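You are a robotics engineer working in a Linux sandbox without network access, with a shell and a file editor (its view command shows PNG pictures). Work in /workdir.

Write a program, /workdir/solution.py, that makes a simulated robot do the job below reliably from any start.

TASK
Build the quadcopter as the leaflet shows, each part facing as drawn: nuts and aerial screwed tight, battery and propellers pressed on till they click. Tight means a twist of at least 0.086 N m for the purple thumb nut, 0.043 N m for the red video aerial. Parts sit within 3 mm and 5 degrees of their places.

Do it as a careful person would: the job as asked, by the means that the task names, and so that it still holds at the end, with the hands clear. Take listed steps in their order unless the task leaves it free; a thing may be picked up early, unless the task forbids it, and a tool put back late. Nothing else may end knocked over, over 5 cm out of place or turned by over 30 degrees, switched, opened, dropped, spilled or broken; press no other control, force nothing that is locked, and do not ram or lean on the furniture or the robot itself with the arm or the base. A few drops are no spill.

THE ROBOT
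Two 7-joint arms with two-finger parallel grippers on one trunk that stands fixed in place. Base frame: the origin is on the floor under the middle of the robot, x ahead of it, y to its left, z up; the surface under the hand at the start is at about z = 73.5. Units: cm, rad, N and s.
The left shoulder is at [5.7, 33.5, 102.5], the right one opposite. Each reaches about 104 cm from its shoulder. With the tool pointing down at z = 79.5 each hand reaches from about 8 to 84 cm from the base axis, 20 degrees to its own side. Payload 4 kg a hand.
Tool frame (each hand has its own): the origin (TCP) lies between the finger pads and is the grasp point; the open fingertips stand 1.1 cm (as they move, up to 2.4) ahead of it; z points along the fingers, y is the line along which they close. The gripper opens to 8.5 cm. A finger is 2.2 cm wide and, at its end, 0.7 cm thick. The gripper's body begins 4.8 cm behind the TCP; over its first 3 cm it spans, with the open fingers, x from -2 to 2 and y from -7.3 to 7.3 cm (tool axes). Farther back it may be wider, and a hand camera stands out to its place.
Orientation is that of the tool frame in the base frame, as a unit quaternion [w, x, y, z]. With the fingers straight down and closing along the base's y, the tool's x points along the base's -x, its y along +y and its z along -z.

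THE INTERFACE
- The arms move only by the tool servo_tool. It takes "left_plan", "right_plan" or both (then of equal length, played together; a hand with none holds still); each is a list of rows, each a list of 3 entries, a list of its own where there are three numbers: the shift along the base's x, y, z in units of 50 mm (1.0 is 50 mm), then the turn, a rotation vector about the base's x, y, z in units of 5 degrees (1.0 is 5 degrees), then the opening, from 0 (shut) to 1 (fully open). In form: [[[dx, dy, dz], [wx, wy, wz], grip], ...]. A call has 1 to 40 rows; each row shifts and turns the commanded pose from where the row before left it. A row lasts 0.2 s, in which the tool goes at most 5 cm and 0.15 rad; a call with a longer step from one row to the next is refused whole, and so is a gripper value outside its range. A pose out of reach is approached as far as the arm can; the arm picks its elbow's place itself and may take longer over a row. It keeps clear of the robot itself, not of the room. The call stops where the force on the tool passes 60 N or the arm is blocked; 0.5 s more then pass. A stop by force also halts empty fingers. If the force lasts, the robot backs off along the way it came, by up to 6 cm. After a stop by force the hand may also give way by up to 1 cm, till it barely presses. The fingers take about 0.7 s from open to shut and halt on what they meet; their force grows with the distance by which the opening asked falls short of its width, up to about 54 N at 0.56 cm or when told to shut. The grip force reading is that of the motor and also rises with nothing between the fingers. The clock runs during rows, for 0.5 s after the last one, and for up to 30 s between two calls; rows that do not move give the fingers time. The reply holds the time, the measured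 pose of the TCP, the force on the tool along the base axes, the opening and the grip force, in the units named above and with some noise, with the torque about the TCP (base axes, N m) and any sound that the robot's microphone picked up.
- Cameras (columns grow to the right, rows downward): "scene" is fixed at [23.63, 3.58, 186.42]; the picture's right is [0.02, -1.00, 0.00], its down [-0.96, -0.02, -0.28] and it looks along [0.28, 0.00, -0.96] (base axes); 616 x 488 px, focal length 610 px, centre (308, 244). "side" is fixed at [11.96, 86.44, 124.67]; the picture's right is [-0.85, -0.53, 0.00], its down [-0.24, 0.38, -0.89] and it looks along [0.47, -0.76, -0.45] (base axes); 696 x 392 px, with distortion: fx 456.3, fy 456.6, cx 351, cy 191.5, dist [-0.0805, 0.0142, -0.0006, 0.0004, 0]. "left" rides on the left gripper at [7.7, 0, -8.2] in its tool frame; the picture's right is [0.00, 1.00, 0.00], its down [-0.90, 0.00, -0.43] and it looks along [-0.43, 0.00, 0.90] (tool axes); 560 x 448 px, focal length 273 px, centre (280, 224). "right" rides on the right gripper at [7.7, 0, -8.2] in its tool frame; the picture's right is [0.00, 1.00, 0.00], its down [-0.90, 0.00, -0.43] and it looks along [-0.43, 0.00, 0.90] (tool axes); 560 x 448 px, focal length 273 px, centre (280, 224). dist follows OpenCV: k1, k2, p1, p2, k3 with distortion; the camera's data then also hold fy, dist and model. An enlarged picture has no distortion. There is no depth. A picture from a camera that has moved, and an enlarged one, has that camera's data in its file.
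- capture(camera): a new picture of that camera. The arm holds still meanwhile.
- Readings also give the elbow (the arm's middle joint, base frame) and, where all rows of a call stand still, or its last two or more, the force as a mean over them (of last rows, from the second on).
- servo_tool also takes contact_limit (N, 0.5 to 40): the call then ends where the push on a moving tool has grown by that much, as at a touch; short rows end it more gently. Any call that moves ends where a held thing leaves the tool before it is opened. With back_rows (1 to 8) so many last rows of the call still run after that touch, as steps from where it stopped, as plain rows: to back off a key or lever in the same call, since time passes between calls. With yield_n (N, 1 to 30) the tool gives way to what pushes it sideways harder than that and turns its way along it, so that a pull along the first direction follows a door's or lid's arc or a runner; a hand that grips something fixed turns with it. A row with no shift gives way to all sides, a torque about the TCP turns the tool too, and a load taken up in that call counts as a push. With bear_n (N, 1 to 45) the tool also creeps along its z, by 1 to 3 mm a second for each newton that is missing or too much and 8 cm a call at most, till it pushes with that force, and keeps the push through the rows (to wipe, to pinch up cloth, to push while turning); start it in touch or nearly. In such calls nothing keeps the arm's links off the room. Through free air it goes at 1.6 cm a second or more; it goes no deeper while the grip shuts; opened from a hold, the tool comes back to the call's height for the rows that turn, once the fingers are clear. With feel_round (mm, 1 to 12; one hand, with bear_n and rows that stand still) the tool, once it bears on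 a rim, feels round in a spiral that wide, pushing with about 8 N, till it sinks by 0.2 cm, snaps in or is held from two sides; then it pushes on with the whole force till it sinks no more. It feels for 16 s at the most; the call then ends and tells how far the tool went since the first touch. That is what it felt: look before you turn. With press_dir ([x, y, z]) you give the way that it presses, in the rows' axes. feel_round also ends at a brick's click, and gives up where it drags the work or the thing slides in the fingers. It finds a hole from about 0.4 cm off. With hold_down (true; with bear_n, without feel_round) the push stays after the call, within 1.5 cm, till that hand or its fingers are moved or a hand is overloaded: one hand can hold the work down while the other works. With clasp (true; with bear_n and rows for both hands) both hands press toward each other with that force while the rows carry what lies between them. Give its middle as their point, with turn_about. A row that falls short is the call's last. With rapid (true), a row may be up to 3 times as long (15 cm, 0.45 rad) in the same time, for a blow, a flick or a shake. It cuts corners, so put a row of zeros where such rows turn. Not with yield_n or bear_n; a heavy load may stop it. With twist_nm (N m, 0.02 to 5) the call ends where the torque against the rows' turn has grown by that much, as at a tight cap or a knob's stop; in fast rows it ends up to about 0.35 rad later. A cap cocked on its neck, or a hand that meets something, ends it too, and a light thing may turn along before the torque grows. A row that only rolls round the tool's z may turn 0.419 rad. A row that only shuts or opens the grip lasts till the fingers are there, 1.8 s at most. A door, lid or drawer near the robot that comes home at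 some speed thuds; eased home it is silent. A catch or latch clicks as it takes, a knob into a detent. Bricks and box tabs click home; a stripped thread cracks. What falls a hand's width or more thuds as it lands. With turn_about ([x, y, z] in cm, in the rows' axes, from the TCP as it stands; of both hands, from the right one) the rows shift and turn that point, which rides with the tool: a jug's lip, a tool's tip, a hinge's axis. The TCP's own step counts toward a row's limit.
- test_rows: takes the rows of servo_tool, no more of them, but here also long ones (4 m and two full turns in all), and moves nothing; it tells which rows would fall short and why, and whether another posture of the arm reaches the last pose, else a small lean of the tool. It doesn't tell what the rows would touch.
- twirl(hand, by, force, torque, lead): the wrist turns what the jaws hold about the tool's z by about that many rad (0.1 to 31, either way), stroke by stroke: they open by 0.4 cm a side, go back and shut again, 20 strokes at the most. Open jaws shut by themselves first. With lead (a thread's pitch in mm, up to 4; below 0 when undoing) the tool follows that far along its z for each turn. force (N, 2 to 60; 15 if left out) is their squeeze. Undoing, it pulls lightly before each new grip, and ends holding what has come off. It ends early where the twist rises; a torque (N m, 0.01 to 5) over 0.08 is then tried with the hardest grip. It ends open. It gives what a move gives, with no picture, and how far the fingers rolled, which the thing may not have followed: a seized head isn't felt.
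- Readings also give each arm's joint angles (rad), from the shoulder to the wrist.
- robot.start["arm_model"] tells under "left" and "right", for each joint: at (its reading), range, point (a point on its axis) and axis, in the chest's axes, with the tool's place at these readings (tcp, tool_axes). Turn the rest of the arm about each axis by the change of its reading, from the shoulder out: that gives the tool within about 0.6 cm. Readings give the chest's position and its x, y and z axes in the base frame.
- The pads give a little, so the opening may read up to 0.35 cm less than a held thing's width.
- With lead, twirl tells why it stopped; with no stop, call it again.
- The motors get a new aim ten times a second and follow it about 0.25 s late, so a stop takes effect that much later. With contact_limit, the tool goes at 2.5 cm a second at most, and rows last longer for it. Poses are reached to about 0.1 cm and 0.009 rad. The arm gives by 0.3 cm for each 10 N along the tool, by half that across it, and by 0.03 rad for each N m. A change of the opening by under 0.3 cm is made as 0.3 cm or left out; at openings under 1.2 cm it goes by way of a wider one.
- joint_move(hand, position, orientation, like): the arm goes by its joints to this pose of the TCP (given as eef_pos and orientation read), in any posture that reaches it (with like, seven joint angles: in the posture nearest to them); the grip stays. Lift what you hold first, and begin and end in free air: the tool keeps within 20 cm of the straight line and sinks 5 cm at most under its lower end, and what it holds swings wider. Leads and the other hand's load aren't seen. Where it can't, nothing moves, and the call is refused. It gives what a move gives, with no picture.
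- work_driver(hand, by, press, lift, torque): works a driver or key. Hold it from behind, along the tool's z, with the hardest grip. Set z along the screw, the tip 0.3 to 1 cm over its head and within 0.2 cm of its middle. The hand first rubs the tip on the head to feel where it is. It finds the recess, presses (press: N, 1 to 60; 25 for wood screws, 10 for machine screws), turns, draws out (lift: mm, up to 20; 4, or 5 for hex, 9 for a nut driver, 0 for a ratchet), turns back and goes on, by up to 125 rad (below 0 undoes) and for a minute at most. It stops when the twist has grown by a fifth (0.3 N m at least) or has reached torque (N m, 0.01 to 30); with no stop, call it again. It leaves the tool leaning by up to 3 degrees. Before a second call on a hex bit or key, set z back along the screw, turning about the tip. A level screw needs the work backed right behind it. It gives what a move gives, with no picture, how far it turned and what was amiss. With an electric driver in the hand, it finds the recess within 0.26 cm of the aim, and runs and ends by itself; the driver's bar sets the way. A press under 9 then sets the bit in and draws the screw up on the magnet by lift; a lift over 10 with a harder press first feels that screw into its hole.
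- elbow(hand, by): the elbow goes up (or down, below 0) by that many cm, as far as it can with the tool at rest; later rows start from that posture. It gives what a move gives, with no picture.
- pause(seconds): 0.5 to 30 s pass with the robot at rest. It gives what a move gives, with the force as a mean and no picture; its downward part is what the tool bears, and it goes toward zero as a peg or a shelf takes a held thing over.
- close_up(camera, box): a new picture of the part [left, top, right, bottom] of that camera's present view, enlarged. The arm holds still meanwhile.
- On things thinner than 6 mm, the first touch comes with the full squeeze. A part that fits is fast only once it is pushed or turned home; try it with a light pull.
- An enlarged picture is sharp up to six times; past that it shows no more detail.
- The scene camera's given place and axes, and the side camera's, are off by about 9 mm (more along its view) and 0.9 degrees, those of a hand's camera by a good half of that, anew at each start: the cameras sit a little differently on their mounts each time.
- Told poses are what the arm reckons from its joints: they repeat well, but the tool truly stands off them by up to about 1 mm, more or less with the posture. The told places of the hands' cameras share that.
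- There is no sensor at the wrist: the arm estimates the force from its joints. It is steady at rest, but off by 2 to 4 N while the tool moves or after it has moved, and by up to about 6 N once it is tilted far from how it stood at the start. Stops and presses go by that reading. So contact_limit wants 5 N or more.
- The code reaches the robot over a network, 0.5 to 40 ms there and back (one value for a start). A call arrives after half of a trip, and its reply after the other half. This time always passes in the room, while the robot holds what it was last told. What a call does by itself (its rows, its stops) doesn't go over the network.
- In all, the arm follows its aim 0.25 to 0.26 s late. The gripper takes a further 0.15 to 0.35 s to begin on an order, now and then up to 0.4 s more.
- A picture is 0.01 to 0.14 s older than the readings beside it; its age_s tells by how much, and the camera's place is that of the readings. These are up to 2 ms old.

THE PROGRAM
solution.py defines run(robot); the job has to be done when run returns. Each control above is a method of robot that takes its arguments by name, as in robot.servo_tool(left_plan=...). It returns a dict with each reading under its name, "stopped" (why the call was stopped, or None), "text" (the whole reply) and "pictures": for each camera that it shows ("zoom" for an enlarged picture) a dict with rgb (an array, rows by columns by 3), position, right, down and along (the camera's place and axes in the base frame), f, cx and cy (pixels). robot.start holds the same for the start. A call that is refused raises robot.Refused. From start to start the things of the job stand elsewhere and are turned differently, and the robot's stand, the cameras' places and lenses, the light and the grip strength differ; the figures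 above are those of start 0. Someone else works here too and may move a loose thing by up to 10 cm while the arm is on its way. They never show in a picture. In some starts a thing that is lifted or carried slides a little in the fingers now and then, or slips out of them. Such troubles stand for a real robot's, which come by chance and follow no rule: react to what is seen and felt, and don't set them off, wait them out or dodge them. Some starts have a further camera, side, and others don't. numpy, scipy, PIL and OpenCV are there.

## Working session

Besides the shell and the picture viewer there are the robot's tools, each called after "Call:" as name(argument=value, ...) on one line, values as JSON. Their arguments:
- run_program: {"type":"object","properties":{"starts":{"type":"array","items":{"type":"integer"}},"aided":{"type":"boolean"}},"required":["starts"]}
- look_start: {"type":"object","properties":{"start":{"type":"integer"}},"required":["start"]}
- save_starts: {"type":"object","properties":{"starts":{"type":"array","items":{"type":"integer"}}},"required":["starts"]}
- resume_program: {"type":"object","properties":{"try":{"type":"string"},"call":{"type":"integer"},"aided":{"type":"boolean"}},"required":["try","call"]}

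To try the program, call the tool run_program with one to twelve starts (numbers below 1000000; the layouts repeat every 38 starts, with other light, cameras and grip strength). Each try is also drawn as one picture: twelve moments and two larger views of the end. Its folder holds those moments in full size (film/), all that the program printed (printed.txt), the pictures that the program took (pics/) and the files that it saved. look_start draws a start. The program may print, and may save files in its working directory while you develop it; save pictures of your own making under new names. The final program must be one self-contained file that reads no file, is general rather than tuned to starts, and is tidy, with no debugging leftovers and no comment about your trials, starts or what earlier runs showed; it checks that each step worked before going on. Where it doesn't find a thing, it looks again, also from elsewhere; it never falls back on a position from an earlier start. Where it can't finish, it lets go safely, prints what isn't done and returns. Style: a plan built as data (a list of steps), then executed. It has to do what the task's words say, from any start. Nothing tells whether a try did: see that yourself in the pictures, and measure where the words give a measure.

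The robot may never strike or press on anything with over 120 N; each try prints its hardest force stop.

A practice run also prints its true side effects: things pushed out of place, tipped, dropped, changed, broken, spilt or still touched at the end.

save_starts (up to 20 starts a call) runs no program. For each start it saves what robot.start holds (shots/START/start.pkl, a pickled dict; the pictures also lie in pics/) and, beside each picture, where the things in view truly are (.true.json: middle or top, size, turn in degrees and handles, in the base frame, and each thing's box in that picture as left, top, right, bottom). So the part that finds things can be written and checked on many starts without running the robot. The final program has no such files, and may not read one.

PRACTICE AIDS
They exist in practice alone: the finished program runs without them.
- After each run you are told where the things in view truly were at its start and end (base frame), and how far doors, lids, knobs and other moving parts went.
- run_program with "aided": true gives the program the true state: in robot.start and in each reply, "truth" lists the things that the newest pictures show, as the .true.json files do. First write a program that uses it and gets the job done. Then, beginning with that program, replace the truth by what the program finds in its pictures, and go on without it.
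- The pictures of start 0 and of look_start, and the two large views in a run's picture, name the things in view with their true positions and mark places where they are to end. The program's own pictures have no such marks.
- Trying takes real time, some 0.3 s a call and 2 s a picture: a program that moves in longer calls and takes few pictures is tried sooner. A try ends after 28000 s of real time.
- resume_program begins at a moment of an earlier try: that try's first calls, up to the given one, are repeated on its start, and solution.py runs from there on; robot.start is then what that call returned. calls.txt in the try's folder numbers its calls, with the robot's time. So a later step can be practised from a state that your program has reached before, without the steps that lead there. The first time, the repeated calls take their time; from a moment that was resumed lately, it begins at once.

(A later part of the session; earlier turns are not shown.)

```bash
cd /workdir && cat src/g_kinds.py src/l_handle.py src/m_build.py src/z_run.py
```

```text
# ----------------------------------------------------------------------------
# The kinds of thing on the table, and the plan.
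# ----------------------------------------------------------------------------

UPRIGHT = np.eye(4)
ACROSS, ALONG, ENDWISE = ([axis, -axis] for axis in np.eye(3)[[1, 0, 2]])
ROUND = [heading(angle) for angle in range(0, 360, 15)]


@dataclass
class Grip:
    """A place for the jaws: its middle, its width, the lines to close along and how far below it the tips go."""
    point: tuple
    width: float
    lines: list
    depth: float
    drawback: float = 0.0

    def turned(self, angle):
        T = turn("z", angle)
        return replace(self, point=apply(T, self.point), lines=list(apply(T, self.lines).round(9)))

    def level_lines(self, T):
        """The lines that lie most nearly level when the part has this pose."""
        slopes = abs(np.array(self.lines) @ T[2, :3])
        return [line for line, slope in zip(self.lines, slopes) if slope < min(0.6, slopes.min() + 0.12)]


class Kind:
    """A kind of thing.

    The period is the turn about z after which it looks the same, 0 if it is round.
    The rest is the way it lies on the table, unless it has fallen.
    """

    def __init__(self, name, solids, grips=(), period=360, rest=UPRIGHT):
        self.name, self.shape, self.grips, self.period, self.rest = name, Shape(solids), grips, period, rest
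        low, high = self.shape.points.min(0), self.shape.points.max(0)
        self.bounds = Shape([prism(oblong(low[0], high[0], low[1], high[1]), low[2], high[2], "unsure")])
        self.spins = range(0, 360, period or 15)

    @cached_property
    def pattern(self):
        return Pattern(self.shape, self.rest, self.period or 1 if tilt_of(self.rest) < 5 else 360)

    @cached_property
    def silhouettes(self):
        return Silhouettes(self.shape)

    @cached_property
    def cloud(self):
        return self.shape.surface(0.35 if self.shape.radius < 20 else 1.2)


def spare_grips(xs, z, width, lines):
    """Grips for a part that has fallen, which are used only if the usual ones are blocked."""
    return [Grip((x, 0, z), width, lines, 0.5, 1.5 + 0.1 * abs(x)) for x in xs]


ARM_GRIPS = [Grip((2.0, 0, 1.7), 1.61, ACROSS, 0.65), Grip((4.6, 0, 1.6), 1.42, ACROSS, 0.65, 0.3),
             Grip((MOTOR, 0, 3.2), 2.8, ROUND, 0.6, 0.6), *spare_grips([0], 3.5, 1.61, ALONG + ACROSS),
             *spare_grips([-0.4], 2.3, 3.0, ENDWISE), *spare_grips([4.9], 1.65, 1.32, ENDWISE),
             *spare_grips([MOTOR], 1.9, 3.2, ROUND[::2]), *spare_grips([MOTOR], 2.47, 4.95, ENDWISE)]
PROPELLER_GRIPS = [Grip((0, 0, 1.3), 1.42, ROUND, 0.5),
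                   *[Grip((x, 0, 0.35), width, ACROSS, 0.8, x).turned(angle)
                     for x, width in ((3.1, 1.48), (5.0, 1.4)) for angle in (0, 120, 240)]]
BOARD_GRIPS = [Grip((0, 0, 0.8), 3.9, ACROSS, 0.5), *spare_grips([0], 0.45, 3.9, ACROSS),
               *[grip.turned(angle) for grip in spare_grips([1.5], 0.45, 3.9, ACROSS) for angle in (0, 90, 180, 270)]]
BATTERY_GRIPS = [Grip((0, 0, 2.1), 3.51, ACROSS, 0.75), Grip((0, 0, 2.1), 7.22, ALONG, 0.8, 0.6),
                 *spare_grips([0, -3, 3], 1.5, 3.51, ACROSS), *spare_grips([0, -3, 3], 1.5, 2.97, ENDWISE),
                 *spare_grips([0, -3, 3], 0.6, 3.51, ACROSS)]
CAMERA_GRIPS = [Grip((0, 0, 1.7), 2.4, ACROSS, 0.65), *spare_grips([0], 1.2, 2.4, ACROSS),
                *spare_grips([0.6], 1.6, 3.2, ALONG), *spare_grips([0], 1.22, 2.45, ENDWISE)]
AERIAL_GRIPS = [Grip((0, 0, 6.05), 1.79, ROUND, 0.8), Grip((0, 0, 3.6), 7.21, ENDWISE, 0.6, 0.8),
                *spare_grips([0], 0.9, 1.31, ROUND), *spare_grips([0], 3.6, 0.6, ROUND)]
NUT_GRIPS = [Grip((0, 0, 1.45), 1.54, ROUND, 0.37), *[Grip((0, 0, z), 1.54, ROUND, 0.4, 1.5) for z in (0.9, 0.35)],
             Grip((0, 0, 0.9), 1.79, ENDWISE, 0.4, 1.5)]

LEAFLET = Kind("leaflet", leaflet())
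BOTTOM = Kind("bottom plate", bottom_plate(), [Grip((0, 0, 0.65), 6.6, ACROSS, 0.4), *spare_grips([-5.9, 6.1], 0.65, 4.2, ACROSS)])
TOP = Kind("top plate", top_plate(), [Grip((0, 0, 0.9), 4.22, ACROSS, 0.42), Grip((0, 0, 0.8), 7.92, ALONG, 0.35, 1.0),
                                      *spare_grips([-5.9, 6.1], 0.14, 4.2, ACROSS)])
YELLOW_PROPELLER = Kind("yellow propeller", propeller("yellow", 1), PROPELLER_GRIPS, 120)
BLUE_PROPELLER = Kind("blue propeller", propeller("blue", -1), PROPELLER_GRIPS, 120)
BATTERY = Kind("battery", battery(), BATTERY_GRIPS)
RED_ARM = Kind("red arm", motor_arm("red"), ARM_GRIPS)
WHITE_ARM = Kind("white arm", motor_arm("white"), ARM_GRIPS)
DRIVER = Kind("driver board", driver_board(), BOARD_GRIPS)
CONTROLLER = Kind("flight controller", controller(), [*BOARD_GRIPS, Grip((0, 0, 0.8), 3.9, ALONG, 0.5, 0.3)])
AERIAL = Kind("aerial", aerial(), AERIAL_GRIPS, 0, shift(z=0.65) @ turn("y", 87.4))
STAND = Kind("stand", stand(), period=90)
CAMERA = Kind("camera", drone_camera(), CAMERA_GRIPS)
NUT = Kind("thumb nut", thumb_nut(), NUT_GRIPS, 0)

# What to look for and how many, the things that are hardest to mistake first.
INVENTORY = [(LEAFLET, 1), (BOTTOM, 1), (TOP, 1), (YELLOW_PROPELLER, 2), (BLUE_PROPELLER, 2), (BATTERY, 1),
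             (RED_ARM, 2), (WHITE_ARM, 2), (DRIVER, 1), (CONTROLLER, 1), (AERIAL, 1), (STAND, 1), (CAMERA, 1), (NUT, 4)]
EARLY = (DRIVER, CONTROLLER, CAMERA)


@dataclass
class Step:
    """A part goes onto its seat, a pose on the host.

    It is free from lead cm above the seat, and slides down to stop cm above it. From there it
    is screwed or pressed home. Once snug, a screw is tightened by a turn under a push (N).
    """
    name: str
    kind: Kind
    host: str
    seat: np.ndarray
    lead: float
    stop: float = 0.0
    fastening: str = "none"
    tightening: float = 0.0
    push: float = 0.0


BASE = "bottom plate"
QUARTERS = {"front left": 45, "front right": -45, "rear left": 135, "rear right": -135}
PLAN = [
    Step("driver board", DRIVER, BASE, shift(z=0.91), 2.5),
    Step("flight controller", CONTROLLER, BASE, shift(z=1.86), 1.55),
    Step("camera", CAMERA, BASE, shift(6.4, 0, 0.89), 0.75),
    *[Step(f"{quarter} arm", RED_ARM if "front" in quarter else WHITE_ARM, BASE,
           turn("z", angle) @ shift(STUD, 0, 0.04), 4.55) for quarter, angle in QUARTERS.items()],
    Step("top plate", TOP, BASE, shift(z=ROOF + 0.04), 1.55),
    *[Step(f"{quarter} nut", NUT, BASE, turn("z", angle) @ shift(STUD, 0, ROOF + 0.33), 1.25, 0.41, "screw", 56, 15)
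      for quarter, angle in QUARTERS.items()],
    Step("aerial", AERIAL, "top plate", shift(-6.4, 0, 0.52), 0.7, 0.2, "screw", 16, 7),
    Step("battery", BATTERY, "top plate", shift(z=0.38), 0.9, 0.13, "press"),
    *[Step(f"{quarter} propeller", BLUE_PROPELLER if quarter in ("front left", "rear right") else YELLOW_PROPELLER,
           f"{quarter} arm", shift(MOTOR, 0, BELL + 0.07), 0.8, 0.14, "press") for quarter in QUARTERS],
]


def place_in_drone(step):
    """A step's seat in the frame of the bottom plate."""
    host = [other for other in PLAN if other.name == step.host]
    return place_in_drone(host[0]) @ step.seat if host else step.seat


# ----------------------------------------------------------------------------
# Handling: taking parts up and setting them down.
# ----------------------------------------------------------------------------

MOST_MOVES = 12


class Handler(Observer):
    site = None

    def approach(self, transfer):
        transfer.hand.opening = min(FULL_OPENING, transfer.grip.width + 2.5)
        self.travel(transfer.hand, transfer.part.pose @ transfer.hold @ STAND_OFF)

    def grasp(self, transfer):
        part, hand, grip = transfer.part, transfer.hand, transfer.grip
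        tool, load_pose = part.pose @ transfer.hold, None
        hand.opening = transfer.opening
        hand.go(tool @ shift(z=-3.5), tool @ shift(z=-2.5))
        if hand.go(tool, contact_limit=8):
            hand.set_opening(0)
            if abs(hand.width + 0.1 - grip.width) < 0.35:
                load_pose = self.measure_grasp(hand, part, grip)
        if load_pose is None:
            hand.shunned.append((tool, 0.9))
            hand.set_opening(max(transfer.opening, hand.width))
            hand.go(tool @ shift(z=-5))
            if part.base is None:
                part.pose = None
            raise Trouble(f"the fingers did not get hold of the {part.kind.name}")
        part.pose = hand.tool @ load_pose
        hand.load, hand.grip, hand.load_pose, hand.origin = part, grip, load_pose, part.pose

    def take(self, transfer):
        """Take up a part as planned; False if it lies so differently that it has to be planned anew."""
        part, hand, planned = transfer.part, transfer.hand, transfer.part.pose
        self.approach(transfer)
        self.spot(hand, part)
        if not part.kind.period:
            part.pose = part.pose @ turn("z", yaw_of(inverse(part.pose) @ planned))
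        if apart(part.shape, planned, part.pose) > 0.8:
            return False
        self.grasp(transfer)
        hand.slide(1.5 * UP)
        self.check_load(hand)
        return True

    def lower(self, hand, goal, force=8):
        """Lower the load toward a pose till it touches; how high above that pose it is then."""
        hand.go(shift(z=hand.tool[2, 3] - (goal @ inverse(hand.load_pose))[2, 3]) @ goal @ inverse(hand.load_pose))
        hand.slide(-(self.height_over(hand, goal) + 1.0) * UP, 0.2, contact_limit=force)
        self.check_load(hand)
        return self.height_over(hand, goal)

    def height_over(self, hand, goal):
        return (hand.tool @ hand.load_pose)[2, 3] - goal[2, 3]

    def release(self, hand, play=0.7):
        if hand.load:
            hand.load.pose, hand.load = hand.tool @ hand.load_pose, None
            hand.set_opening(hand.grip.width + play)
        hand.go(hand.tool @ STAND_OFF)

    def set_down(self, hand, goal):
        part = hand.load
        self.travel(hand, shift(z=1.8) @ goal @ inverse(hand.load_pose))
        if self.lower(hand, goal, 6) > 1.3:
            raise Trouble(f"the {part.kind.name} met something where it was to be set down")
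        self.release(hand)
        part.pose = goal
        if tilt_of(goal) < 5:
            return self.spot(hand, part)
        hand.slide(-6 * hand.tool[:3, 2])
        if not self.examine(part):
            raise Trouble(f"the {part.kind.name} is not where it was set down")

    def let_go(self, hand):
        """Put back what the hand holds, and raise the hand."""
        if hand.load and hand.load.base is None:
            hand.slide(1.5 * UP)
            self.check_load(hand)
            part, goal = hand.load, best_berth(self.bench, hand, self.site)
            self.head_for(hand, shift(z=2.5) @ goal @ inverse(hand.load_pose))
            self.lower(hand, goal, 6)
            self.release(hand, 1.4)
            part.pose = goal
        if hand.load:
            self.release(hand)
        for _ in range(3):
            if hand.tool[2, 3] < TABLE + 17:
                hand.slide((TABLE + 18 - hand.tool[2, 3]) * UP)

    def carry(self, part, choose):
        """Move a part as the choice has it, choosing anew if it is found elsewhere."""
        entangled = self.bench.room(part.shape, part.pose, [part]) < 0.3
        for _ in range(4):
            transfer = choose()
            if transfer is None:
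                raise Trouble(f"there is no way to take the {part.kind.name}")
            if self.take(transfer):
                self.set_down(transfer.hand, transfer.goal)
                return entangled and self.review()
        raise Trouble(f"the {part.kind.name} keeps moving")

    def rake(self, part):
        """Draw a part over the table with the fingertips, to where it may be taken."""
        for measured in (False, True):
            choice = best_rake(self.bench, self.hands, part)
            if choice is None:
                raise Trouble(f"there is no way to take the {part.kind.name}")
            hand, tool, way = choice
            hand.opening = RAKE_OPENING
            self.travel(hand, shift(z=4) @ tool)
            if not measured:
                self.spot(hand, part)
        if hand.go(tool, contact_limit=6):
            hand.slide(way, 0.5, contact_limit=10)
        hand.slide(8 * UP)
        self.review()

    def move_aside(self, part):
        """Set a part down in a better place. If it can't be taken, move a neighbour instead, or rake it."""
        bench = self.bench
        for mover in [part, *bench.neighbours(part.shape, part.pose, 4.0, [part])]:
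            if can_be_taken(bench, self.hands, mover, mover.pose):
                step = next(step for step in PLAN if step.kind is mover.kind and step.name not in bench.built)
                seats = [flat(*self.site, TABLE) @ place_in_drone(step) @ turn("z", spin) for spin in mover.kind.spins]
                return self.carry(mover, lambda: best_relay(bench, self.hands, mover, self.site, seats))
        self.rake(part)

    def prepare_site(self):
        """Choose where to build, clear that place and bring the bottom plate there."""
        bench = self.bench
        if bench.base.pose is None:
            raise Trouble(f"the {BASE} was not found")
        self.site = best_site(bench, self.hands)
        goal = flat(*self.site, TABLE)
        moved = apart(BOTTOM.shape, goal, bench.base.pose) > 0.5
        for _ in range(MOST_MOVES):
            hampering = [part for part in bench.loose()
                         if in_the_way(self.site, part, part.pose) and (moved or part.kind not in EARLY)]
            if moved and not hampering and not can_be_taken(bench, self.hands, bench.base, bench.base.pose):
                hampering = bench.neighbours(BOTTOM.shape, bench.base.pose, 4.0)
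            if not hampering:
                break
            self.move_aside(hampering[0])
        if moved:
            self.carry(bench.base, lambda: best_transfer(bench, self.hands, bench.base, bench.base.pose, [goal], False))


# ----------------------------------------------------------------------------
# Building: mounting one part after the other.
# ----------------------------------------------------------------------------

PITCH = 0.7
SNUG, TIGHT, AMPLE = 0.05, 0.12, 0.25


class Mounting:
    """One step of the plan, done with a part that the hand has taken."""

    def __init__(self, handler, step, transfer):
        self.handler, self.step, self.hand = handler, step, transfer.hand
        self.part, self.host = transfer.part, handler.bench.built[step.host]
        self.seat_on_host = inverse(self.host.pose) @ transfer.goal

    @property
    def seat(self):
        return self.host.pose @ self.seat_on_host

    def insert(self):
        """Lower the load over its pins. Once it is on them it is not pulled back, as the drone might come with it."""
        hand, step = self.hand, self.step
        self.handler.travel(hand, shift(z=step.lead + 1.0) @ self.seat @ inverse(hand.load_pose))
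        for _ in range(4):
            height = self.settle(self.line_up())
            if step.kind is NUT and height < 0.17:
                hand.load_pose, hand.origin = hand.load_pose @ NUT_TURNED_OVER, hand.origin @ NUT_TURNED_OVER
                raise Trouble(f"the {step.name} is upside down, as it meets no thread")
            if height < max(step.stop + 0.25, step.lead - 0.4):
                self.part.pose = hand.tool @ hand.load_pose
                self.part.ride_on(self.handler.bench.base)
                return
            hand.slide((step.lead + 0.6 - height) * UP)
        raise Trouble(f"the {step.name} does not go down onto its seat")

    def settle(self, goal):
        """Lower the load, feeling round with a light push if it catches; how high above the goal it is then."""
        hand = self.hand
        if self.handler.lower(hand, goal) > self.step.stop + 0.25:
            hand.play([hand.row()] * 3, bear_n=7, feel_round=2)
            hand.bear(1)
            self.handler.check_load(hand)
        return self.handler.height_over(hand, goal)

    def line_up(self):
        """Bring the load just over its seat, by pictures that show both; the pose to lower it to."""
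        hand, part = self.hand, self.part
        for attempt in range(4):
            view = hand.shoot_at(np.r_[self.host.cloud, apply(hand.tool @ hand.load_pose, part.shape.points)], 0.3)
            self.handler.measure_load(hand, view)
            self.handler.measure_host(hand, view, self.host, 0.3 if attempt else 1.0)
            goal = self.seat
            if not part.kind.period:
                goal = goal @ turn("z", yaw_of(inverse(goal) @ part.pose))
            off = inverse(goal) @ part.pose
            if attempt and np.linalg.norm(off[:2, 3]) < 0.07 and abs(yaw_of(off)) < 0.7:
                break
            hand.go(shift(z=self.step.lead + 0.35) @ goal @ inverse(hand.load_pose))
            self.handler.check_load(hand)
        return goal

    def screw(self):
        """Twirl the load down till it is snug, with the fingers centred anew between spells, and tighten it."""
        hand, part = self.hand, self.part
        grip_height = hand.tool[2, 3] - part.pose[2, 3]
        hand.load = None
        for _ in range(8):
            reply = hand.send("twirl", hand=hand.name, by=13, force=15, torque=SNUG, lead=PITCH)
            hand.opening = max(hand.width, hand.grip.width + 0.7)
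            height = self.measure()[2, 3]
            starts = np.array([tool_at(apply(self.seat, (0, 0, max(0, height) + grip_height)), yaw_of(hand.tool @ DOWN) + back)
                               for back in (0, 45, 90)])
            hand.go(starts[np.argmin(np.maximum(hand.strain(starts), hand.strain(starts @ turn("z", self.step.tightening))))])
            if reply["stopped"] and height < 0.22 and self.tighten() > TIGHT:
                return
        raise Trouble(f"the {self.step.name} does not screw tight")

    def tighten(self):
        """Turn on with the hardest grip, pushing so that the drone does not turn along; the twist reached (N m)."""
        hand, twists, reached = self.hand, [], 0.0
        hand.set_opening(0)
        hand.bear(self.step.push)
        while len(twists) < 8 and reached < AMPLE:
            hand.play([hand.row(rotation=-np.radians(self.step.tightening / 8) * UP)], bear_n=self.step.push)
            twists.append(hand.reading("wrist_torque")[2])
            reached = max(reached, sum(twists[-3:]) / 3)
        hand.bear(1)
        hand.set_opening(hand.grip.width + 0.7)
        return reached

    def press(self):
        """Press the load down, harder and harder, till it clicks."""
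        hand = self.hand
        for force in (20, 33, 45, 45):
            if not hand.clicked:
                hand.bear(force)
        for _ in range(3):
            if not hand.clicked:
                hand.slide(-0.25 * UP)
        hand.bear(1, 8)

    def measure(self):
        """Measure the part on the drone; its pose as seen from its seat."""
        hand, part, step = self.hand, self.part, self.step
        view = hand.shoot_at(np.r_[self.host.cloud, part.cloud], 0.3)
        self.handler.measure_host(hand, view, self.host, 0.8)
        guesses = [shift(z=z) @ self.seat for z in np.arange(0, step.stop + step.lead, 0.3)]
        slack = THREADED if step.fastening == "screw" else LOOSELY_SEATED
        found = best_fit(view, part.shape, guesses, self.handler.surroundings(hand, view, part), slack, 0.4)
        if found.score < SURE:
            part.ride_on(None)
            part.pose = None
            raise Trouble(f"the {step.name} is not on its seat")
        part.pose = found.pose
        return inverse(self.seat) @ found.pose

    def sits_right(self):
        off = self.measure()
        return np.linalg.norm(off[:3, 3]) < 0.25 and tilt_of(off) < 4 and (abs(yaw_of(off)) < 4 or not self.part.kind.period)

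    def finish(self):
        """Fasten the part, let go of it and check it."""
        hand, step = self.hand, self.step
        if step.fastening == "screw":
            self.screw()
        if step.fastening == "press":
            self.press()
        self.handler.release(hand)
        if not self.sits_right():
            raise Trouble(f"the {step.name} does not sit right")
        if step.fastening == "press" and not hand.clicked:
            raise Trouble(f"the {step.name} did not click")
        self.part.pose = self.seat
        self.handler.bench.built[step.name] = self.part
        self.handler.bench.remodel()
        hand.shunned.clear()


class Builder(Handler):
    def seats(self, step):
        return [self.bench.built[step.host].pose @ step.seat @ turn("z", spin) for spin in step.kind.spins]

    def is_on_pins(self, step, part):
        """Whether a part has fallen right onto its place."""
        offsets = (inverse(seat) @ part.pose for seat in self.seats(step))
        return any(apart(part.shape, off, shift(z=off[2, 3])) < 0.8 and -0.3 < off[2, 3] < step.lead for off in offsets)

    def fetch(self, step):
        """Take up a part for a step, after moving what keeps it from going straight to its seat."""
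        bench = self.bench
        for _ in range(MOST_MOVES):
            parts = [part for part in bench.loose() if part.kind is step.kind]
            if not parts:
                raise Trouble(f"the {step.kind.name} was not found")
            self.site = np.r_[bench.base.pose[:2, 3], yaw_of(bench.base.pose)]
            seats = self.seats(step)
            options = [best_transfer(bench, self.hands, part, part.pose, seats, True) for part in parts]
            hampering = bench.neighbours(step.kind.shape, seats[0], 0.8)
            if not any(options) and not any(can_be_taken(bench, self.hands, parts[0], seat) for seat in seats):
                hampering += [part for part in bench.loose() if in_the_way(self.site, part, part.pose)]
            if hampering or not any(options):
                self.move_aside((hampering + parts)[0])
                continue
            transfer = min(filter(None, options), key=lambda option: option.cost)
            if self.take(transfer):
                return transfer
        raise Trouble(f"no {step.kind.name} could be taken up")

    def mount(self, step):
        bench = self.bench
        if bench.base.pose is None:
            raise Trouble(f"the {BASE} was not found")
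        for part in bench.loose():
            if part.kind is step.kind and self.is_on_pins(step, part):
                part.ride_on(bench.base)
        if bench.perched():
            return self.mend(step, bench.perched())
        transfer = self.fetch(step)
        # Should this try fail, the next one is made with another hold.
        transfer.hand.shunned.append((transfer.goal @ transfer.hold, 0.6))
        transfer.hand.clicked = False
        mounting = Mounting(self, step, transfer)
        mounting.insert()
        mounting.finish()

    def mend(self, step, part):
        """Go on with a part that was left on the drone unfinished."""
        seat = min(self.seats(step), key=lambda seat: apart(part.shape, seat, part.pose))
        transfer = best_transfer(self.bench, self.hands, part, seat, [seat], True)
        if transfer is None:
            raise Trouble(f"the {step.name} can't be reached")
        mounting = Mounting(self, step, transfer)
        self.approach(transfer)
        sits_right = mounting.sits_right()
        self.grasp(transfer)
        if not sits_right:
            mounting.settle(mounting.seat)
        mounting.finish()

    def stand_clear(self):
        for hand in self.hands:
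            self.let_go(hand)
        for hand in self.hands:
            self.park(hand)

    def recover(self):
        self.stand_clear()
        self.review()


# ----------------------------------------------------------------------------
# The job.
# ----------------------------------------------------------------------------

ATTEMPTS = 8


def persist(action, remedy):
    """Try an action, with the remedy after each failure; whether it worked in the end."""
    for attempt in range(ATTEMPTS):
        try:
            if attempt:
                remedy()
            action()
            return True
        except Exception as trouble:
            report(trouble)
    return False


def report(trouble):
    print(f"Trouble: {trouble}.")


def run(robot):
    builder = Builder(robot)
    jobs = [("finding the parts", builder.survey, builder.stand_clear),
            ("clearing a place to build", builder.prepare_site, builder.recover),
            *[(f"mounting the {step.name}", partial(builder.mount, step), builder.recover) for step in PLAN]]
    while jobs and persist(*jobs[0][1:]):
        jobs.pop(0)
    persist(builder.stand_clear, builder.stand_clear)
    print("Not done: " + ", ".join(name for name, *_ in jobs) if jobs else "The quadcopter is built.")
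```

```bash
cd /workdir && cat dev/lg.sh; ls runs/035_start44 | head -50; grep -n "TROUBLE" runs/035_start44/printed.txt | cut -c1-200;  grep -n "TROUBLE" runs/035_start65/printed.txt | cut -c1-200
```

```text
#!/bin/bash
# lg.sh RUN from to [width]: log lines between two call numbers
awk -v a=$2 -v b=$3 '{n=substr($1,2)+0} n>=a && n<=b' /workdir/runs/$1/log.txt | sed 's/; the commanded pose is now the measured one//; s/contact_limit/cl/; s/ real [0-9]*//; s/, /,/g; s/-0\.0\([],]\)/0\1/g; s/0\.0\([],]\)/0\1/g' | cut -c1-${4:-170}
calls.txt
film
film.png
fits.pkl
log.txt
pics
printed.txt
solution.py
state_113.pkl
state_129.pkl
state_147.pkl
state_164.pkl
state_183.pkl
state_200.pkl
state_216.pkl
state_236.pkl
state_273.pkl
state_325.pkl
state_370.pkl
state_404.pkl
state_451.pkl
state_510.pkl
state_55.pkl
state_585.pkl
state_634.pkl
state_683.pkl
state_732.pkl
state_781.pkl
state_830.pkl
state_879.pkl
state_96.pkl
v
```

```bash
cd /workdir && dev/lg.sh 035_start44 505 600 200 | grep -v "TRUTH" | head -130
```

```text
[505] l 1 {'bear_n': 15} t1571 p[55.33,0.45,80.98] e[0,0,0] w1.48 F[-5.9,2.3,14.7] T0.31
[506] l 1 {'bear_n': 15} t1572 p[55.32,0.44,80.97] e[0,0,0] w1.48 F[-6.2,1.6,15.4] T0.37
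[507] l 5 {'bear_n': 1} t1573 p[55.32,0.44,80.97] e[0,0,0] w1.48 F[-1.3,-2.5,1.5] T0.23
[508] l 1  t1575 p[55.21,0.58,80.83] e[-0.11,0.14,-0.14] w2.27 F[-2.0,-2.2,-1.6]
[508] < tighten 0.29
[509] l 2  t1576 p[55.26,0.66,85.36] e[-0.07,0.23,-0.11] w2.27 F[-0.7,-3.2,-2.3]
[509] > measure
[510]   fit#510 measure_drone drone score 0.82 n746 d[0.03,-0.04,0] rot[0,0,-0.3]
[510]   fit#510 measure thumb nut score 0.83 n166 d[-0.01,0.01,-0.05] rot[-0.2,0,0]
[510] < seated rear right nut [-0.01,0,-0.05] tilt 0.2 yaw -0.0
[510] STATE mount rear right nut
[510] > mount aerial
[510] > move_aside aerial[80.2,32.4,74.3]
[510] > take aerial[80.2,32.4,74.3] left lean24/24 open3.3 cost0.89
[511] l 38  t1589 p[80.27,32.25,80.43] e[-0.15,0.27,-0.13] w4.28 F[-3.2,-1.2,-1.9]
[512]   fit#512 spot aerial score 0.97 n435 d[-0.12,0.18,-0.01] rot[0,0,0.1]
[513] l 2  t1590 p[80.69,31.57,78.71] e[-0.11,0.16,-0.03] w3.27 F[-2.9,-2.2,-0.5]
[514] l 2 {'cl': 8} t1592 p[81.14,30.9,76.26] e[-0.14,0.25,-0.09] w3.27 F[-2.5,-0.5,-0.9]
[515] l 1  t1593 p[81.13,30.91,76.25] e[-0.15,0.26,-0.1] w1.75 F[-2.3,-0.6,-1.8]
[516]   fit#516 measure_grasp aerial score 0.99 n428 d[-0.03,0.01,0.05] rot[0.6,0.3,0.6]
[517] l 1  t1594 p[81.14,30.89,77.79] e[-0.12,0.23,-0.07] w1.73 F[-3.4,-1.2,-0.3]
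[517] < take 1.0
[517] > set_down left 
[518] l 40  t1604 p[59.31,4.26,82.8] e[-0.09,0.22,-0.06] w1.73 F[-2.2,-3.4,0.1]
[519] l 23  t1610 p[45.97,-12.09,78.07] e[-0.06,0.14,-0.09] w1.73 F[-1.0,-1.5,-1.4]
[519] > lower left  
[520] l 1  t1610 p[45.92,-11.93,78.07] e[-0.05,0.22,-0.09] w1.73 F[-1.2,-2.3,-1.5]
[521] l 14 {'cl': 6} t1612 p[46.0,-11.99,77.22] e[0,0,0] w1.73 F[-3.4,-2.4,-1.7] stopped in row 8 (left hand): the force on the tool changed by as much as was asked; the commanded pose now lies on the
[521] < lower 0.948
[522] l 1  t1614 p[46.01,-11.99,77.22] e[0.01,0,0] w2.52 F[-3.4,-2.4,-1.6]
[523] l 2  t1615 p[44.06,-11.99,81.27] e[-0.03,0.04,-0.03] w2.52 F[-1.9,-0.5,-3.6]
[524] l 4  t1616 p[41.48,-12.07,86.78] e[-0.07,0.01,0.05] w2.52 F[-1.9,0,-1.3]
[524] > examine aerial[44.0,-12.0,74.3]
[525] l 22  t1621 p[38.04,53.98,105.5] e[-0.03,-0.01,0.05] w2.52 F[0.6,-3.3,-0.8]
[526] r 31  t1628 p[42.83,-16.58,86.21] e[0.12,0.2,-0.16] w8.53 F[-0.1,-1.8,-1.2]
[528] r 13  t1631 p[47.94,-14.85,86.3] e[0.1,0.17,-0.18] w8.53 F[-0.1,1.3,-0.8]
[530] r 13  t1634 p[47.94,-9.21,86.32] e[0.05,0.19,-0.18] w8.53 F[-1.4,0.5,-0.5]
[532] r 13  t1638 p[42.77,-7.35,86.29] e[0.04,0.14,-0.2] w8.53 F[-0.8,-0.9,0.1]
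[534] r 13  t1641 p[39.19,-11.57,86.34] e[0.07,0.13,-0.18] w8.53 F[-0.3,-0.9,0.7]
[535]   fit#527 pin_down aerial score 0.94 n1991 d[0.01,0.04,0.06] rot[-3.5,0.7,-1.2]
[535]   fit#527 pin_down aerial score 0.43 n1911 d[-0.44,-0.14,0.43] rot[1.1,-6.4,-1.5]
[535]   fit#527 pin_down aerial score 0.44 n1877 d[-0.44,-0.11,0.45] rot[-3.2,-6.3,-1.9]
[535]   fit#527 pin_down aerial score 0.94 n1960 d[0.01,0.03,0.09] rot[4.0,0.4,-1.1]
[535]   fit#527 pin_down aerial score 0.50 n1009 d[-0.19,0.08,0.21] rot[-3.8,-2.9,0]
[535]   fit#527 pin_down aerial score 0.49 n1051 d[0.2,-0.59,-1.08] rot[-2.1,7.6,-5.4]
[535]   fit#527 pin_down aerial score 0.52 n1015 d[0.28,0.52,-1.34] rot[-5.2,11.9,3.3]
[535]   fit#527 pin_down aerial score 0.93 n1934 d[0.29,0.04,0.11] rot[7.5,2.1,-3.2]
[535] < examine 1.0
[535] < move_aside 0.0
[535] > move_aside aerial[44.3,-12.2,74.3]
[535] > take aerial[44.3,-12.2,74.3] right lean36/55 open2.1 cost3.15
[536] r 32  t1654 p[47.99,-11.65,80.16] e[0.22,0.14,-0.16] w3.12 F[0.2,0.2,-0.3]
[537]   fit#537 spot aerial score 0.91 n279 d[-0.02,0.05,0] rot[0,0,0.1]
[538] r 2  t1656 p[46.73,-11.78,78.52] e[0.27,0.1,-0.16] w2.12 F[-0.9,0.5,-0.3]
[539] r 2 {'cl': 8} t1657 p[45.23,-11.9,76.47] e[0.27,0.11,-0.17] w2.12 F[-0.6,0.5,0.8]
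[540] r 1  t1659 p[45.23,-11.9,76.46] e[0.27,0.11,-0.18] w0.8 F[-0.7,0.9,0.4]
[541]   fit#541 measure_grasp aerial score 0.00 n0 d[0,0,0] rot[0,0,0]
[541]   fit#541 measure_grasp aerial score 0.00 n0 d[0,0,0] rot[0,0,0]
[541]   fit#541 measure_grasp aerial score 0.00 n0 d[0,0,0] rot[0,0,0]
[541]   fit#541 measure_grasp aerial score 0.00 n0 d[0,0,0] rot[0,0,0]
[541]   fit#541 measure_grasp aerial score 0.00 n0 d[0,0,0] rot[0,0,0]
[541]   fit#541 measure_grasp aerial score 0.00 n0 d[0,0,0] rot[0,0,0]
[541]   fit#541 measure_grasp aerial score 0.00 n0 d[0,0,0] rot[0,0,0]
[541]   fit#541 measure_grasp aerial score 0.00 n0 d[0,0,0] rot[0,0,0]
[541]   fit#541 measure_grasp aerial score 0.00 n0 d[0,0,0] rot[0,0,0]
[542] r 1  t1660 p[45.25,-11.9,76.47] e[0.27,0.11,-0.18] w2.15 F[-0.6,0.8,0.5]
[543] r 2  t1661 p[48.06,-11.64,80.58] e[0.22,0.04,-0.15] w2.15 F[-1.6,0.7,-1.5]
[543] TROUBLE the fingers did not get hold of the aerial
[543] > let_go left
[543] > let_go right
[544] r 6  t1663 p[48.09,-11.57,91.51] e[0.25,0.11,-0.14] w2.15 F[-0.9,0,-2.0]
[545] r 20  t1667 p[37.91,-53.92,105.49] e[0.16,0.19,-0.15] w2.15 F[-1.0,1.3,0]
[545] > let_go left
[545] > let_go right
[546] > review
[547] l 2  t1668 p[38.11,53.94,112.06] e[0.04,-0.05,0.09] w2.52 F[-0.6,-0.1,-3.1]
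[548] l joint_move {'hand': 'left','position': [45,32,112.0],'orientation': [0,0,1,0],'like': [-0.2,0.5,-0.8,1.3,0.3,1.4,2.5]} t1672 p[44.93,31.97,111.98] e[0,0,0] w2.52 F[-0.2,0.2,-1.2]
[549] l 39  t1681 p[55.14,56.12,112.04] e[0.14,0.12,0.04] w8.47 F[-1.2,-1.2,-1.6]
[552] l 10  t1683 p[54.98,29.94,112.0] e[0.12,0.06,0.04] w8.47 F[0.2,-1.3,-1.1]
[555] l 27  t1689 p[54.98,5.0,112.01] e[0.1,0.06,0.05] w8.47 F[-2.0,-0.3,-0.5]
[558] l 10  t1692 p[55.01,30.04,111.95] e[0.11,0.1,0] w8.47 F[-1.2,-1.9,-1.0]
[561] l 11  t1695 p[38.03,54.02,105.56] e[0.14,0.12,0.06] w8.47 F[-0.9,-1.1,-1.4]
[562] r 2  t1696 p[37.94,-53.97,112.04] e[0.19,0.14,-0.12] w2.15 F[-1.2,0.2,-1.0]
[563] r joint_move {'hand': 'right','position': [45,-32,112.0],'orientation': [0,0,1,0],'like': [-0.2,0.5,-0.8,1.3,0.3,1.4,2.5]} t1699 p[45.09,-32.02,111.9] e[0,0,0] w2.15 F[0.4,-0.2,-1.8]
[564] r 39  t1708 p[54.94,-56.13,111.92] e[-0.06,-0.13,-0.08] w8.53 F[-0.3,0,-1.3]
[567] r 10  t1711 p[55.05,-29.96,111.97] e[-0.01,-0.09,-0.11] w8.53 F[-1.8,-0.7,-0.2]
[570] r 27  t1717 p[55.06,-5.02,111.99] e[0.05,-0.11,-0.11] w8.53 F[-0.7,-0.6,-0.6]
[573] r 10  t1720 p[55.03,-30.02,111.97] e[0.08,-0.13,-0.15] w8.53 F[-2.0,-0.2,-1.4]
[575] > examine aerial[44.4,-12.1,74.3]
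[576] r 31  t1729 p[43.06,-16.96,86.32] e[0.09,-0.27,-0.14] w8.53 F[-0.3,-0.8,0.4]
[578] r 13  t1732 p[48.34,-14.89,86.3] e[0.11,-0.17,-0.16] w8.53 F[-0.3,-0.8,-2.0]
[580] r 13  t1736 p[48.34,-9.31,86.28] e[0.06,-0.07,-0.19] w8.53 F[-0.2,-0.8,-1.2]
[582] r 13  t1739 p[43.11,-7.48,86.29] e[0,-0.11,-0.21] w8.53 F[-0.8,-0.9,-0.6]
[584] r 13  t1742 p[39.62,-11.69,86.32] e[0.08,-0.13,-0.21] w8.53 F[-2.4,-0.3,0.4]
[585]   fit#577 pin_down aerial score 0.92 n1985 d[0.09,0.12,-0.01] rot[6.9,-0.3,-1.6]
[585]   fit#577 pin_down aerial score 0.42 n1922 d[-0.36,-0.06,0.42] rot[1.7,-7.0,-1.4]
[585]   fit#577 pin_down aerial score 0.42 n1912 d[-0.36,-0.03,0.41] rot[1.1,-7.1,-1.5]
[585]   fit#577 pin_down aerial score 0.92 n1962 d[0.1,0.14,0.02] rot[8.3,-0.3,-1.6]
[585]   fit#577 pin_down aerial score 0.93 n1991 d[-0.04,-0.15,-1.67] rot[2.4,-14.5,2.1]
[585]   fit#577 pin_down aerial score 0.45 n1021 d[0.37,-0.53,-1.67] rot[-0.1,13.2,-6.6]
[585]   fit#577 pin_down aerial score 0.47 n1086 d[0.12,-1.29,-0.48] rot[-1.6,3.0,-12.2]
[585]   fit#577 pin_down aerial score 0.47 n1013 d[-0.11,0.43,0.71] rot[-2.1,-7.4,3.1]
[585]   fit#577 pin_down aerial score 0.48 n1036 d[-0.15,-0.88,0.39] rot[-4.4,-4.7,-8.7]
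[585]   fit#577 pin_down aerial score 0.93 n1988 d[-0.07,-0.01,0.1] rot[-1.2,2.3,-0.3]
[585] < examine 1.0
[585] WORLD leaflet[87.7,3.4,7.0] bottom plate[50.3,0.3,140] yellow propeller[40.2,-13.3,90.6] yellow propeller[60,-29.7,3.8] blue propeller[45.8,-32.7,7.1] blue propeller[66.0,-44.0,59.7] battery[68.
[585] STATE review 
[585] > mount aerial
[585] > move_aside aerial[44.3,-12.2,74.3]
[585] > take aerial[44.3,-12.2,74.3] right lean35/55 open2.1 cost3.46
[586] r 31  t1756 p[47.72,-12.55,80.24] e[0.04,0.09,-0.06] w3.12 F[0.4,1.2,-0.9]
[587]   fit#587 spot aerial score 0.88 n371 d[-0.01,0.04,-0.01] rot[0,0,-0.3]
[588] r 2  t1758 p[46.61,-12.64,78.48] e[0.05,0.04,-0.04] w2.12 F[0,1.1,-1.0]
[589] r 2 {'cl': 8} t1760 p[45.1,-12.37,76.38] e[-0.02,0.03,-0.07] w2.12 F[0.1,-0.1,-1.1]
[590] r 1  t1761 p[45.1,-12.37,76.38] e[-0.02,0.03,-0.07] w0.85 F[0.1,0,-1.0]
[591] r 1  t1762 p[45.11,-12.37,76.38] e[-0.01,0.03,-0.07] w2.08 F[0.3,0,-1.0]
[592] r 2  t1763 p[48.05,-12.83,80.53] e[0.02,0.02,-0.04] w2.08 F[0.5,0.2,-1.0]
[592] TROUBLE the fingers did not get hold of the aerial
[592] > let_go left
[592] > let_go right
[593] r 6  t1765 p[48.09,-12.85,91.49] e[0.06,0,-0.06] w2.08 F[-0.4,0.9,0.5]
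[594] r 19  t1769 p[37.98,-53.96,105.47] e[0.04,0.04,-0.09] w2.08 F[0.4,0.8,-0.5]
[594] > let_go left
[594] > let_go right
[595] > review
[596] l 2  t1770 p[38.07,53.99,111.95] e[0.18,0.09,-0.02] w8.47 F[-0.8,-0.1,-0.9]
[597] l joint_move {'hand': 'left','position': [45,32,112.0],'orientation': [0,0,1,0],'like': [-0.2,0.5,-0.8,1.3,0.3,1.4,2.5]} t1773 p[45.02,31.99,111.96] e[0,0,0] w8.47 F[-1.2,-0.9,-2.8]
[598] l 39  t1782 p[54.81,56.09,112.06] e[-0.19,0.09,0.06] w8.47 F[0.2,-1.1,-0.3]
```

```bash
cd /workdir && cat src/k_look.py src/j_move.py
```

```text
# ----------------------------------------------------------------------------
# Looking, with the hands' cameras.
# ----------------------------------------------------------------------------

SURVEY_HEIGHT = TABLE + 38.5
CALIBRATION_VIEWS = [(-130, 0, 19), (-90, 22, 22), (-45, 0, 19), (45, 0, 19), (90, -10, 27), (130, 0, 19)]
OUTWARD, INWARD = [(55, 5, 90), (55, 30, 90)], [(55, 56, -90), (55, 30, -90)]
ASLANT = [(29, 40, 0), (31, 12, 0), (58, 7, 30), (64, 30, 45), (60, 42, 180), (56, 12, 165)]
FREE, HELD, SLID = (1, 1, 1, 4, 4, 8), (0.1, 0.1, 0.03, 1, 1, 1), (0.3, 0.05, 0.5, 1, 8, 8)
PINCHED = (1.5, 1.5, 0.03, 0.3, 0.3, 20)
LOOSELY_SEATED, THREADED = (0.1, 0.1, 0.4, 3, 3, 5), (0.04, 0.04, 0.4, 0.7, 0.7, 1)
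SLIDES = [UPRIGHT, shift(z=0.6), *(turn(axis, angle) for axis in "yz" for angle in (7, -7))]
SURE = 0.48


class Observer(Mover):
    def sweep(self, hand, stations):
        views = []
        hand.opening = FULL_OPENING
        for x, y, yaw in stations:
            self.head_for(hand, tool_at((x, y * hand.side, SURVEY_HEIGHT), yaw * hand.side))
            views += [hand.shoot((middle, 0.45), 0.5) for middle in (0.25, 0.75)]
        return views

    def survey(self):
        """Look the table over from both sides, calibrating the cameras in between."""
        for hand in self.hands:
            hand.unwind(SURVEY_HEIGHT)
        outward = {hand: self.sweep(hand, OUTWARD) for hand in self.hands}
        views = sum(outward.values(), [])
        self.take_stock(views)
        for hand in self.hands[::-1]:
            self.calibrate(hand)
            for view in outward[hand]:
                view.camera = view.told @ hand.correction
            views += self.sweep(hand, INWARD)
        self.take_stock(views)
        self.find_missing(views)

    def take_stock(self, views):
        bench = self.bench
        bench.table = Chart(views).tabletop()
        bench.floor = floor_around(bench.table), UPRIGHT
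        bench.identify(views, [bench.leaflet])
        bench.identify(views, bench.parts[1:])

    def review(self):
        """Look the table over again, since something is not as it was thought to be."""
        views = []
        for hand in self.hands:
            self.park(self.hands[hand is self.hands[0]])
            hand.unwind(SURVEY_HEIGHT)
            views += self.sweep(hand, INWARD + OUTWARD)
        self.bench.remodel()
        self.bench.confirm(views)
        self.seek(views)
        self.find_missing(views)

    def find_missing(self, views):
        """Look from further sides for what the views did not show, and lastly on the drone."""
        for hand in self.hands:
            if self.bench.missing():
                views = views + self.sweep(hand, ASLANT)
                self.seek(views)
        for part in self.bench.missing():
            if part.kind.grips and self.bench.base.pose is not None:
                part.pose = shift(z=ROOF + 1) @ self.bench.base.pose
                self.examine(part, 11 - part.shape.radius)

    def seek(self, views):
        """Seek what is missing, first as it usually lies and then any way up, and examine what turns up."""
        bench = self.bench
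        missing = bench.missing()
        if missing:
            bench.identify(views, missing)
        for part in (part for part in missing if part.kind.grips):
            if part.pose is not None:
                self.examine(part)
            if part.pose is None:
                for part.pose in rummage(views, bench.looks_of(part), bench.scene(UP, np.inf), bench.table)[:2]:
                    if self.examine(part):
                        break

    def examine(self, part, margin=2):
        """Look at a part's place from all round to see just how it lies; whether it is there."""
        bench, kind = self.bench, self.bench.looks_of(part)
        middle, views = part.middle, []
        hand = min(self.hands, key=lambda hand: abs(np.linalg.norm((middle - hand.shoulder)[:2]) - 50))
        hand.opening = FULL_OPENING
        for roll in (-140, -70, 0, 70, 140):
            facing = hand.bearing(tool_at(middle, 0)) + 180 + roll
            for lean, distance in ((10, 23), (0, 26), (25, 30), (-15, 26), (30, 42), (0, 40)):
                T = hand.aimed_at(middle, facing, lean, distance)
                if hand.strain(T) < 0.9 and bench.room(form_of_hand(FULL_OPENING), T) > 2.5:
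                    self.head_for(hand, T)
                    views.append(hand.shoot_at([middle], kind.shape.radius + margin))
                    break
        scene = bench.scene(middle, kind.shape.radius + margin + 10, bench.pieces_of(part))
        if views:
            part.pose = pin_down(views, kind, [*rummage(views, kind, scene, bench.table), part.pose], [*scene, bench.floor])
        if kind is NUT and part.pose is not None:
            part.pose = right_way_up(views, part.pose)
        return part.pose is not None

    def calibrate(self, hand):
        """Look at one part from all round, and correct the camera's mount till the views agree."""
        def tour(part):
            facing = hand.bearing(tool_at(part.middle, 0)) + 180
            return np.array([hand.aimed_at(part.middle, facing + roll, lean, distance)
                             for roll, lean, distance in CALIBRATION_VIEWS])

        def drawback(part):
            room = min(self.bench.room(form_of_hand(FULL_OPENING), T) for T in tour(part))
            return hand.strain(tour(part)).max() + (room < 3) + 0.3 * (part.shape.radius < 4) + 0.2 * (part.kind.period == 120)

        targets = [part for part in self.bench.known() if part.kind.grips and part.kind.period]
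        for part in sorted(targets, key=drawback)[:4]:
            sightings = []
            for T in tour(part):
                self.head_for(hand, T)
                view = hand.shoot_at(part.cloud, 1.5)
                around_it = self.surroundings(hand, view, part)
                found = fit([view], part.shape, part.pose, around_it, (2, 2, 0.3, 0.3, 0.3, 10), 2.0)
                found = fit([view], part.shape, found.pose, around_it, FREE, 0.4)
                if found.score > 0.5:
                    sightings.append((view, found.pose))
            if len(sightings) >= 5 and hand.calibrate(sightings, part.shape) < 0.07:
                return
        raise Trouble(f"the {hand.name} camera could not be calibrated")

    def surroundings(self, hand, view, *but):
        """What else may show near some parts: the hand itself, its load and their neighbours."""
        scene = self.bench.scene(but[0].middle, but[0].shape.radius + 3, [*but, hand.load, self.bench.leaflet])
        scene += [(view.fingers, view.tool), self.bench.floor]
        if hand.load and hand.load not in but:
            scene.append((hand.load.shape, view.tool @ hand.load_pose))
        return scene

    def spot(self, hand, part):
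        """Measure a part that should lie about where it was last seen."""
        view = hand.shoot_at(part.cloud, 1.2)
        around_it = self.surroundings(hand, view, part)
        guesses = [part.pose @ turn("z", spin) for spin in ((0, 90, 180, 270) if part.kind is CONTROLLER else (0,))]
        fits = [fit([view], part.shape, guess, around_it, ON_TABLE, 0.8) for guess in guesses]
        merits = [found.score * likeness(view, part.shape, found.pose, around_it) for found in fits]
        if max(merits) < 0.4:
            part.pose = None
            raise Trouble(f"the {part.kind.name} is not where it was")
        part.pose = fits[np.argmax(merits)].pose

    def measure_grasp(self, hand, part, grip):
        """Measure a part that the fingers have just shut on, which may have turned it; its pose in the hand."""
        view = hand.shoot_at(part.cloud, 0.8)
        point = apply(part.pose, grip.point)
        guesses = [about(point, turn("z", angle)) @ part.pose for angle in (0, 6, -6, 12, -12, 18, -18, 24, -24)]
        found = best_fit(view, part.shape, guesses, self.surroundings(hand, view, part), PINCHED, 0.4)
        return inverse(view.tool) @ found.pose if found.score > SURE else None

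    def measure_load(self, hand, view):
        """Measure how the load sits in the fingers. It may have turned a little, but not slid."""
        part = hand.load
        part.pose = view.tool @ hand.load_pose
        point = apply(hand.load_pose, hand.grip.point)
        around_it = self.surroundings(hand, view, part)
        found = fit([view], part.shape, part.pose, around_it, HELD, 0.3, view.tool)
        if found.score < 0.7 or apart(part.shape, part.pose, found.pose) > 0.12:
            guesses = [view.tool @ about(point, slide) @ hand.load_pose for slide in SLIDES]
            slid = best_fit(view, part.shape, guesses, around_it, SLID, 0.6, view.tool, max(0.75, found.score))
            found = slid if slid.score > found.score + 0.1 * (found.score > SURE) else found
        load_pose = inverse(view.tool) @ found.pose
        if found.score < SURE or np.linalg.norm(apply(load_pose, hand.grip.point) - point) > 0.2:
            raise Trouble(f"the {part.kind.name} has slid in the fingers")
        part.pose, hand.load_pose = found.pose, load_pose

    def measure_drone(self, hand, view, span):
        bench = self.bench
        point = hand.tool[:3, 3]
        guesses = [about(point, turn("z", angle)) @ bench.base.pose for angle in (0, -3, 3, -6, 6, -9, -12, -16, -20)]
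        around_it = self.surroundings(hand, view, *bench.built.values())
        found = best_fit(view, bench.drone.shape, guesses, around_it, ON_TABLE, span)
        if found.score < SURE:
            raise Trouble("the drone is not where it was")
        bench.base.pose = found.pose

    def measure_host(self, hand, view, host, span):
        """Measure the drone, and then the part of it that is to take another, as that has some play."""
        self.measure_drone(hand, view, span)
        if host is not self.bench.base:
            around_it = self.surroundings(hand, view, host)
            host.pose = fit([view], host.shape, host.pose, around_it, (0.1, 0.1, 0.01, 0.03, 0.03, 1), 0.2).pose


# ----------------------------------------------------------------------------
# Moving through free air.
# ----------------------------------------------------------------------------

RISES = (0, 0.7, 1.5, 2.5, 3.5, 5, 6.5, 8, 12, 17, 24)


class Mover:
    def __init__(self, robot):
        readings = dict(robot.start)
        self.hands = [Hand(robot, name, readings) for name in ("left", "right")]
        self.bench = Bench()

    def park(self, hand):
        if not hand.parked:
            self.cross(hand, tool_at((38, 54 * hand.side, TABLE + 32), 90 * hand.side))
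            hand.parked = True

    def head_for(self, hand, goal):
        """Move to a pose in free air, or as near as the arm can, with the other hand out of the way."""
        self.park(self.hands[hand is self.hands[0]])
        hand.parked = False
        self.cross(hand, goal)

    def travel(self, hand, goal):
        self.head_for(hand, goal)
        if hand.miss(goal) > 0.4:
            hand.go(goal)
        if hand.miss(goal) > 0.4:
            hand.shunned.append((goal, 2.0))
            raise Trouble(f"the {hand.name} hand fell short of its pose")

    def cross(self, hand, goal):
        """Move to a pose over all that lies between. A load is kept low, so that it can't fall far."""
        forms = [(form_of_hand(max(hand.width, hand.opening)), UPRIGHT)]
        route = [hand.tool, *hand.route(hand.tool, goal, 0.5)]
        if hand.load:
            forms.append((hand.load.kind.bounds, hand.load_pose))
            route = [shift(z=min(hand.tool[2, 3], goal[2, 3]) - T[2, 3]) @ T for T in route]

        def is_clear(T):
            return all(apply(T @ held, form.points)[:, 2].min() > TABLE + 1.0
                       and self.bench.room(form, T @ held, [hand.load], 1.2) >= 1.2 for form, held in forms)

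        rises = [next((rise for rise in RISES if is_clear(shift(z=rise) @ T)), RISES[-1]) for T in route]
        heights = np.where(rises, [T[2, 3] + rise for T, rise in zip(route, rises)], 0)
        route = [shift(z=max(0, z - T[2, 3])) @ T for T, z in zip(route, ndimage.maximum_filter1d(heights, 7))]
        arrived = hand.go(*route[:-1:2], route[-1], goal)
        self.check_load(hand)
        if not arrived:
            raise Trouble(f"the {hand.name} hand was stopped on its way")

    def check_load(self, hand):
        part = hand.load
        if part and hand.width < 0.1:
            hand.set_opening(1.5)
            part.ride_on(None)
            hand.load, part.pose = None, None
            raise Trouble(f"the {part.kind.name} slipped out of the fingers")
        if part and hand.width < hand.grip.width - 0.45:
            hand.grip = replace(hand.grip, width=hand.width)
            raise Trouble(f"the {part.kind.name} has shifted in the fingers")
```

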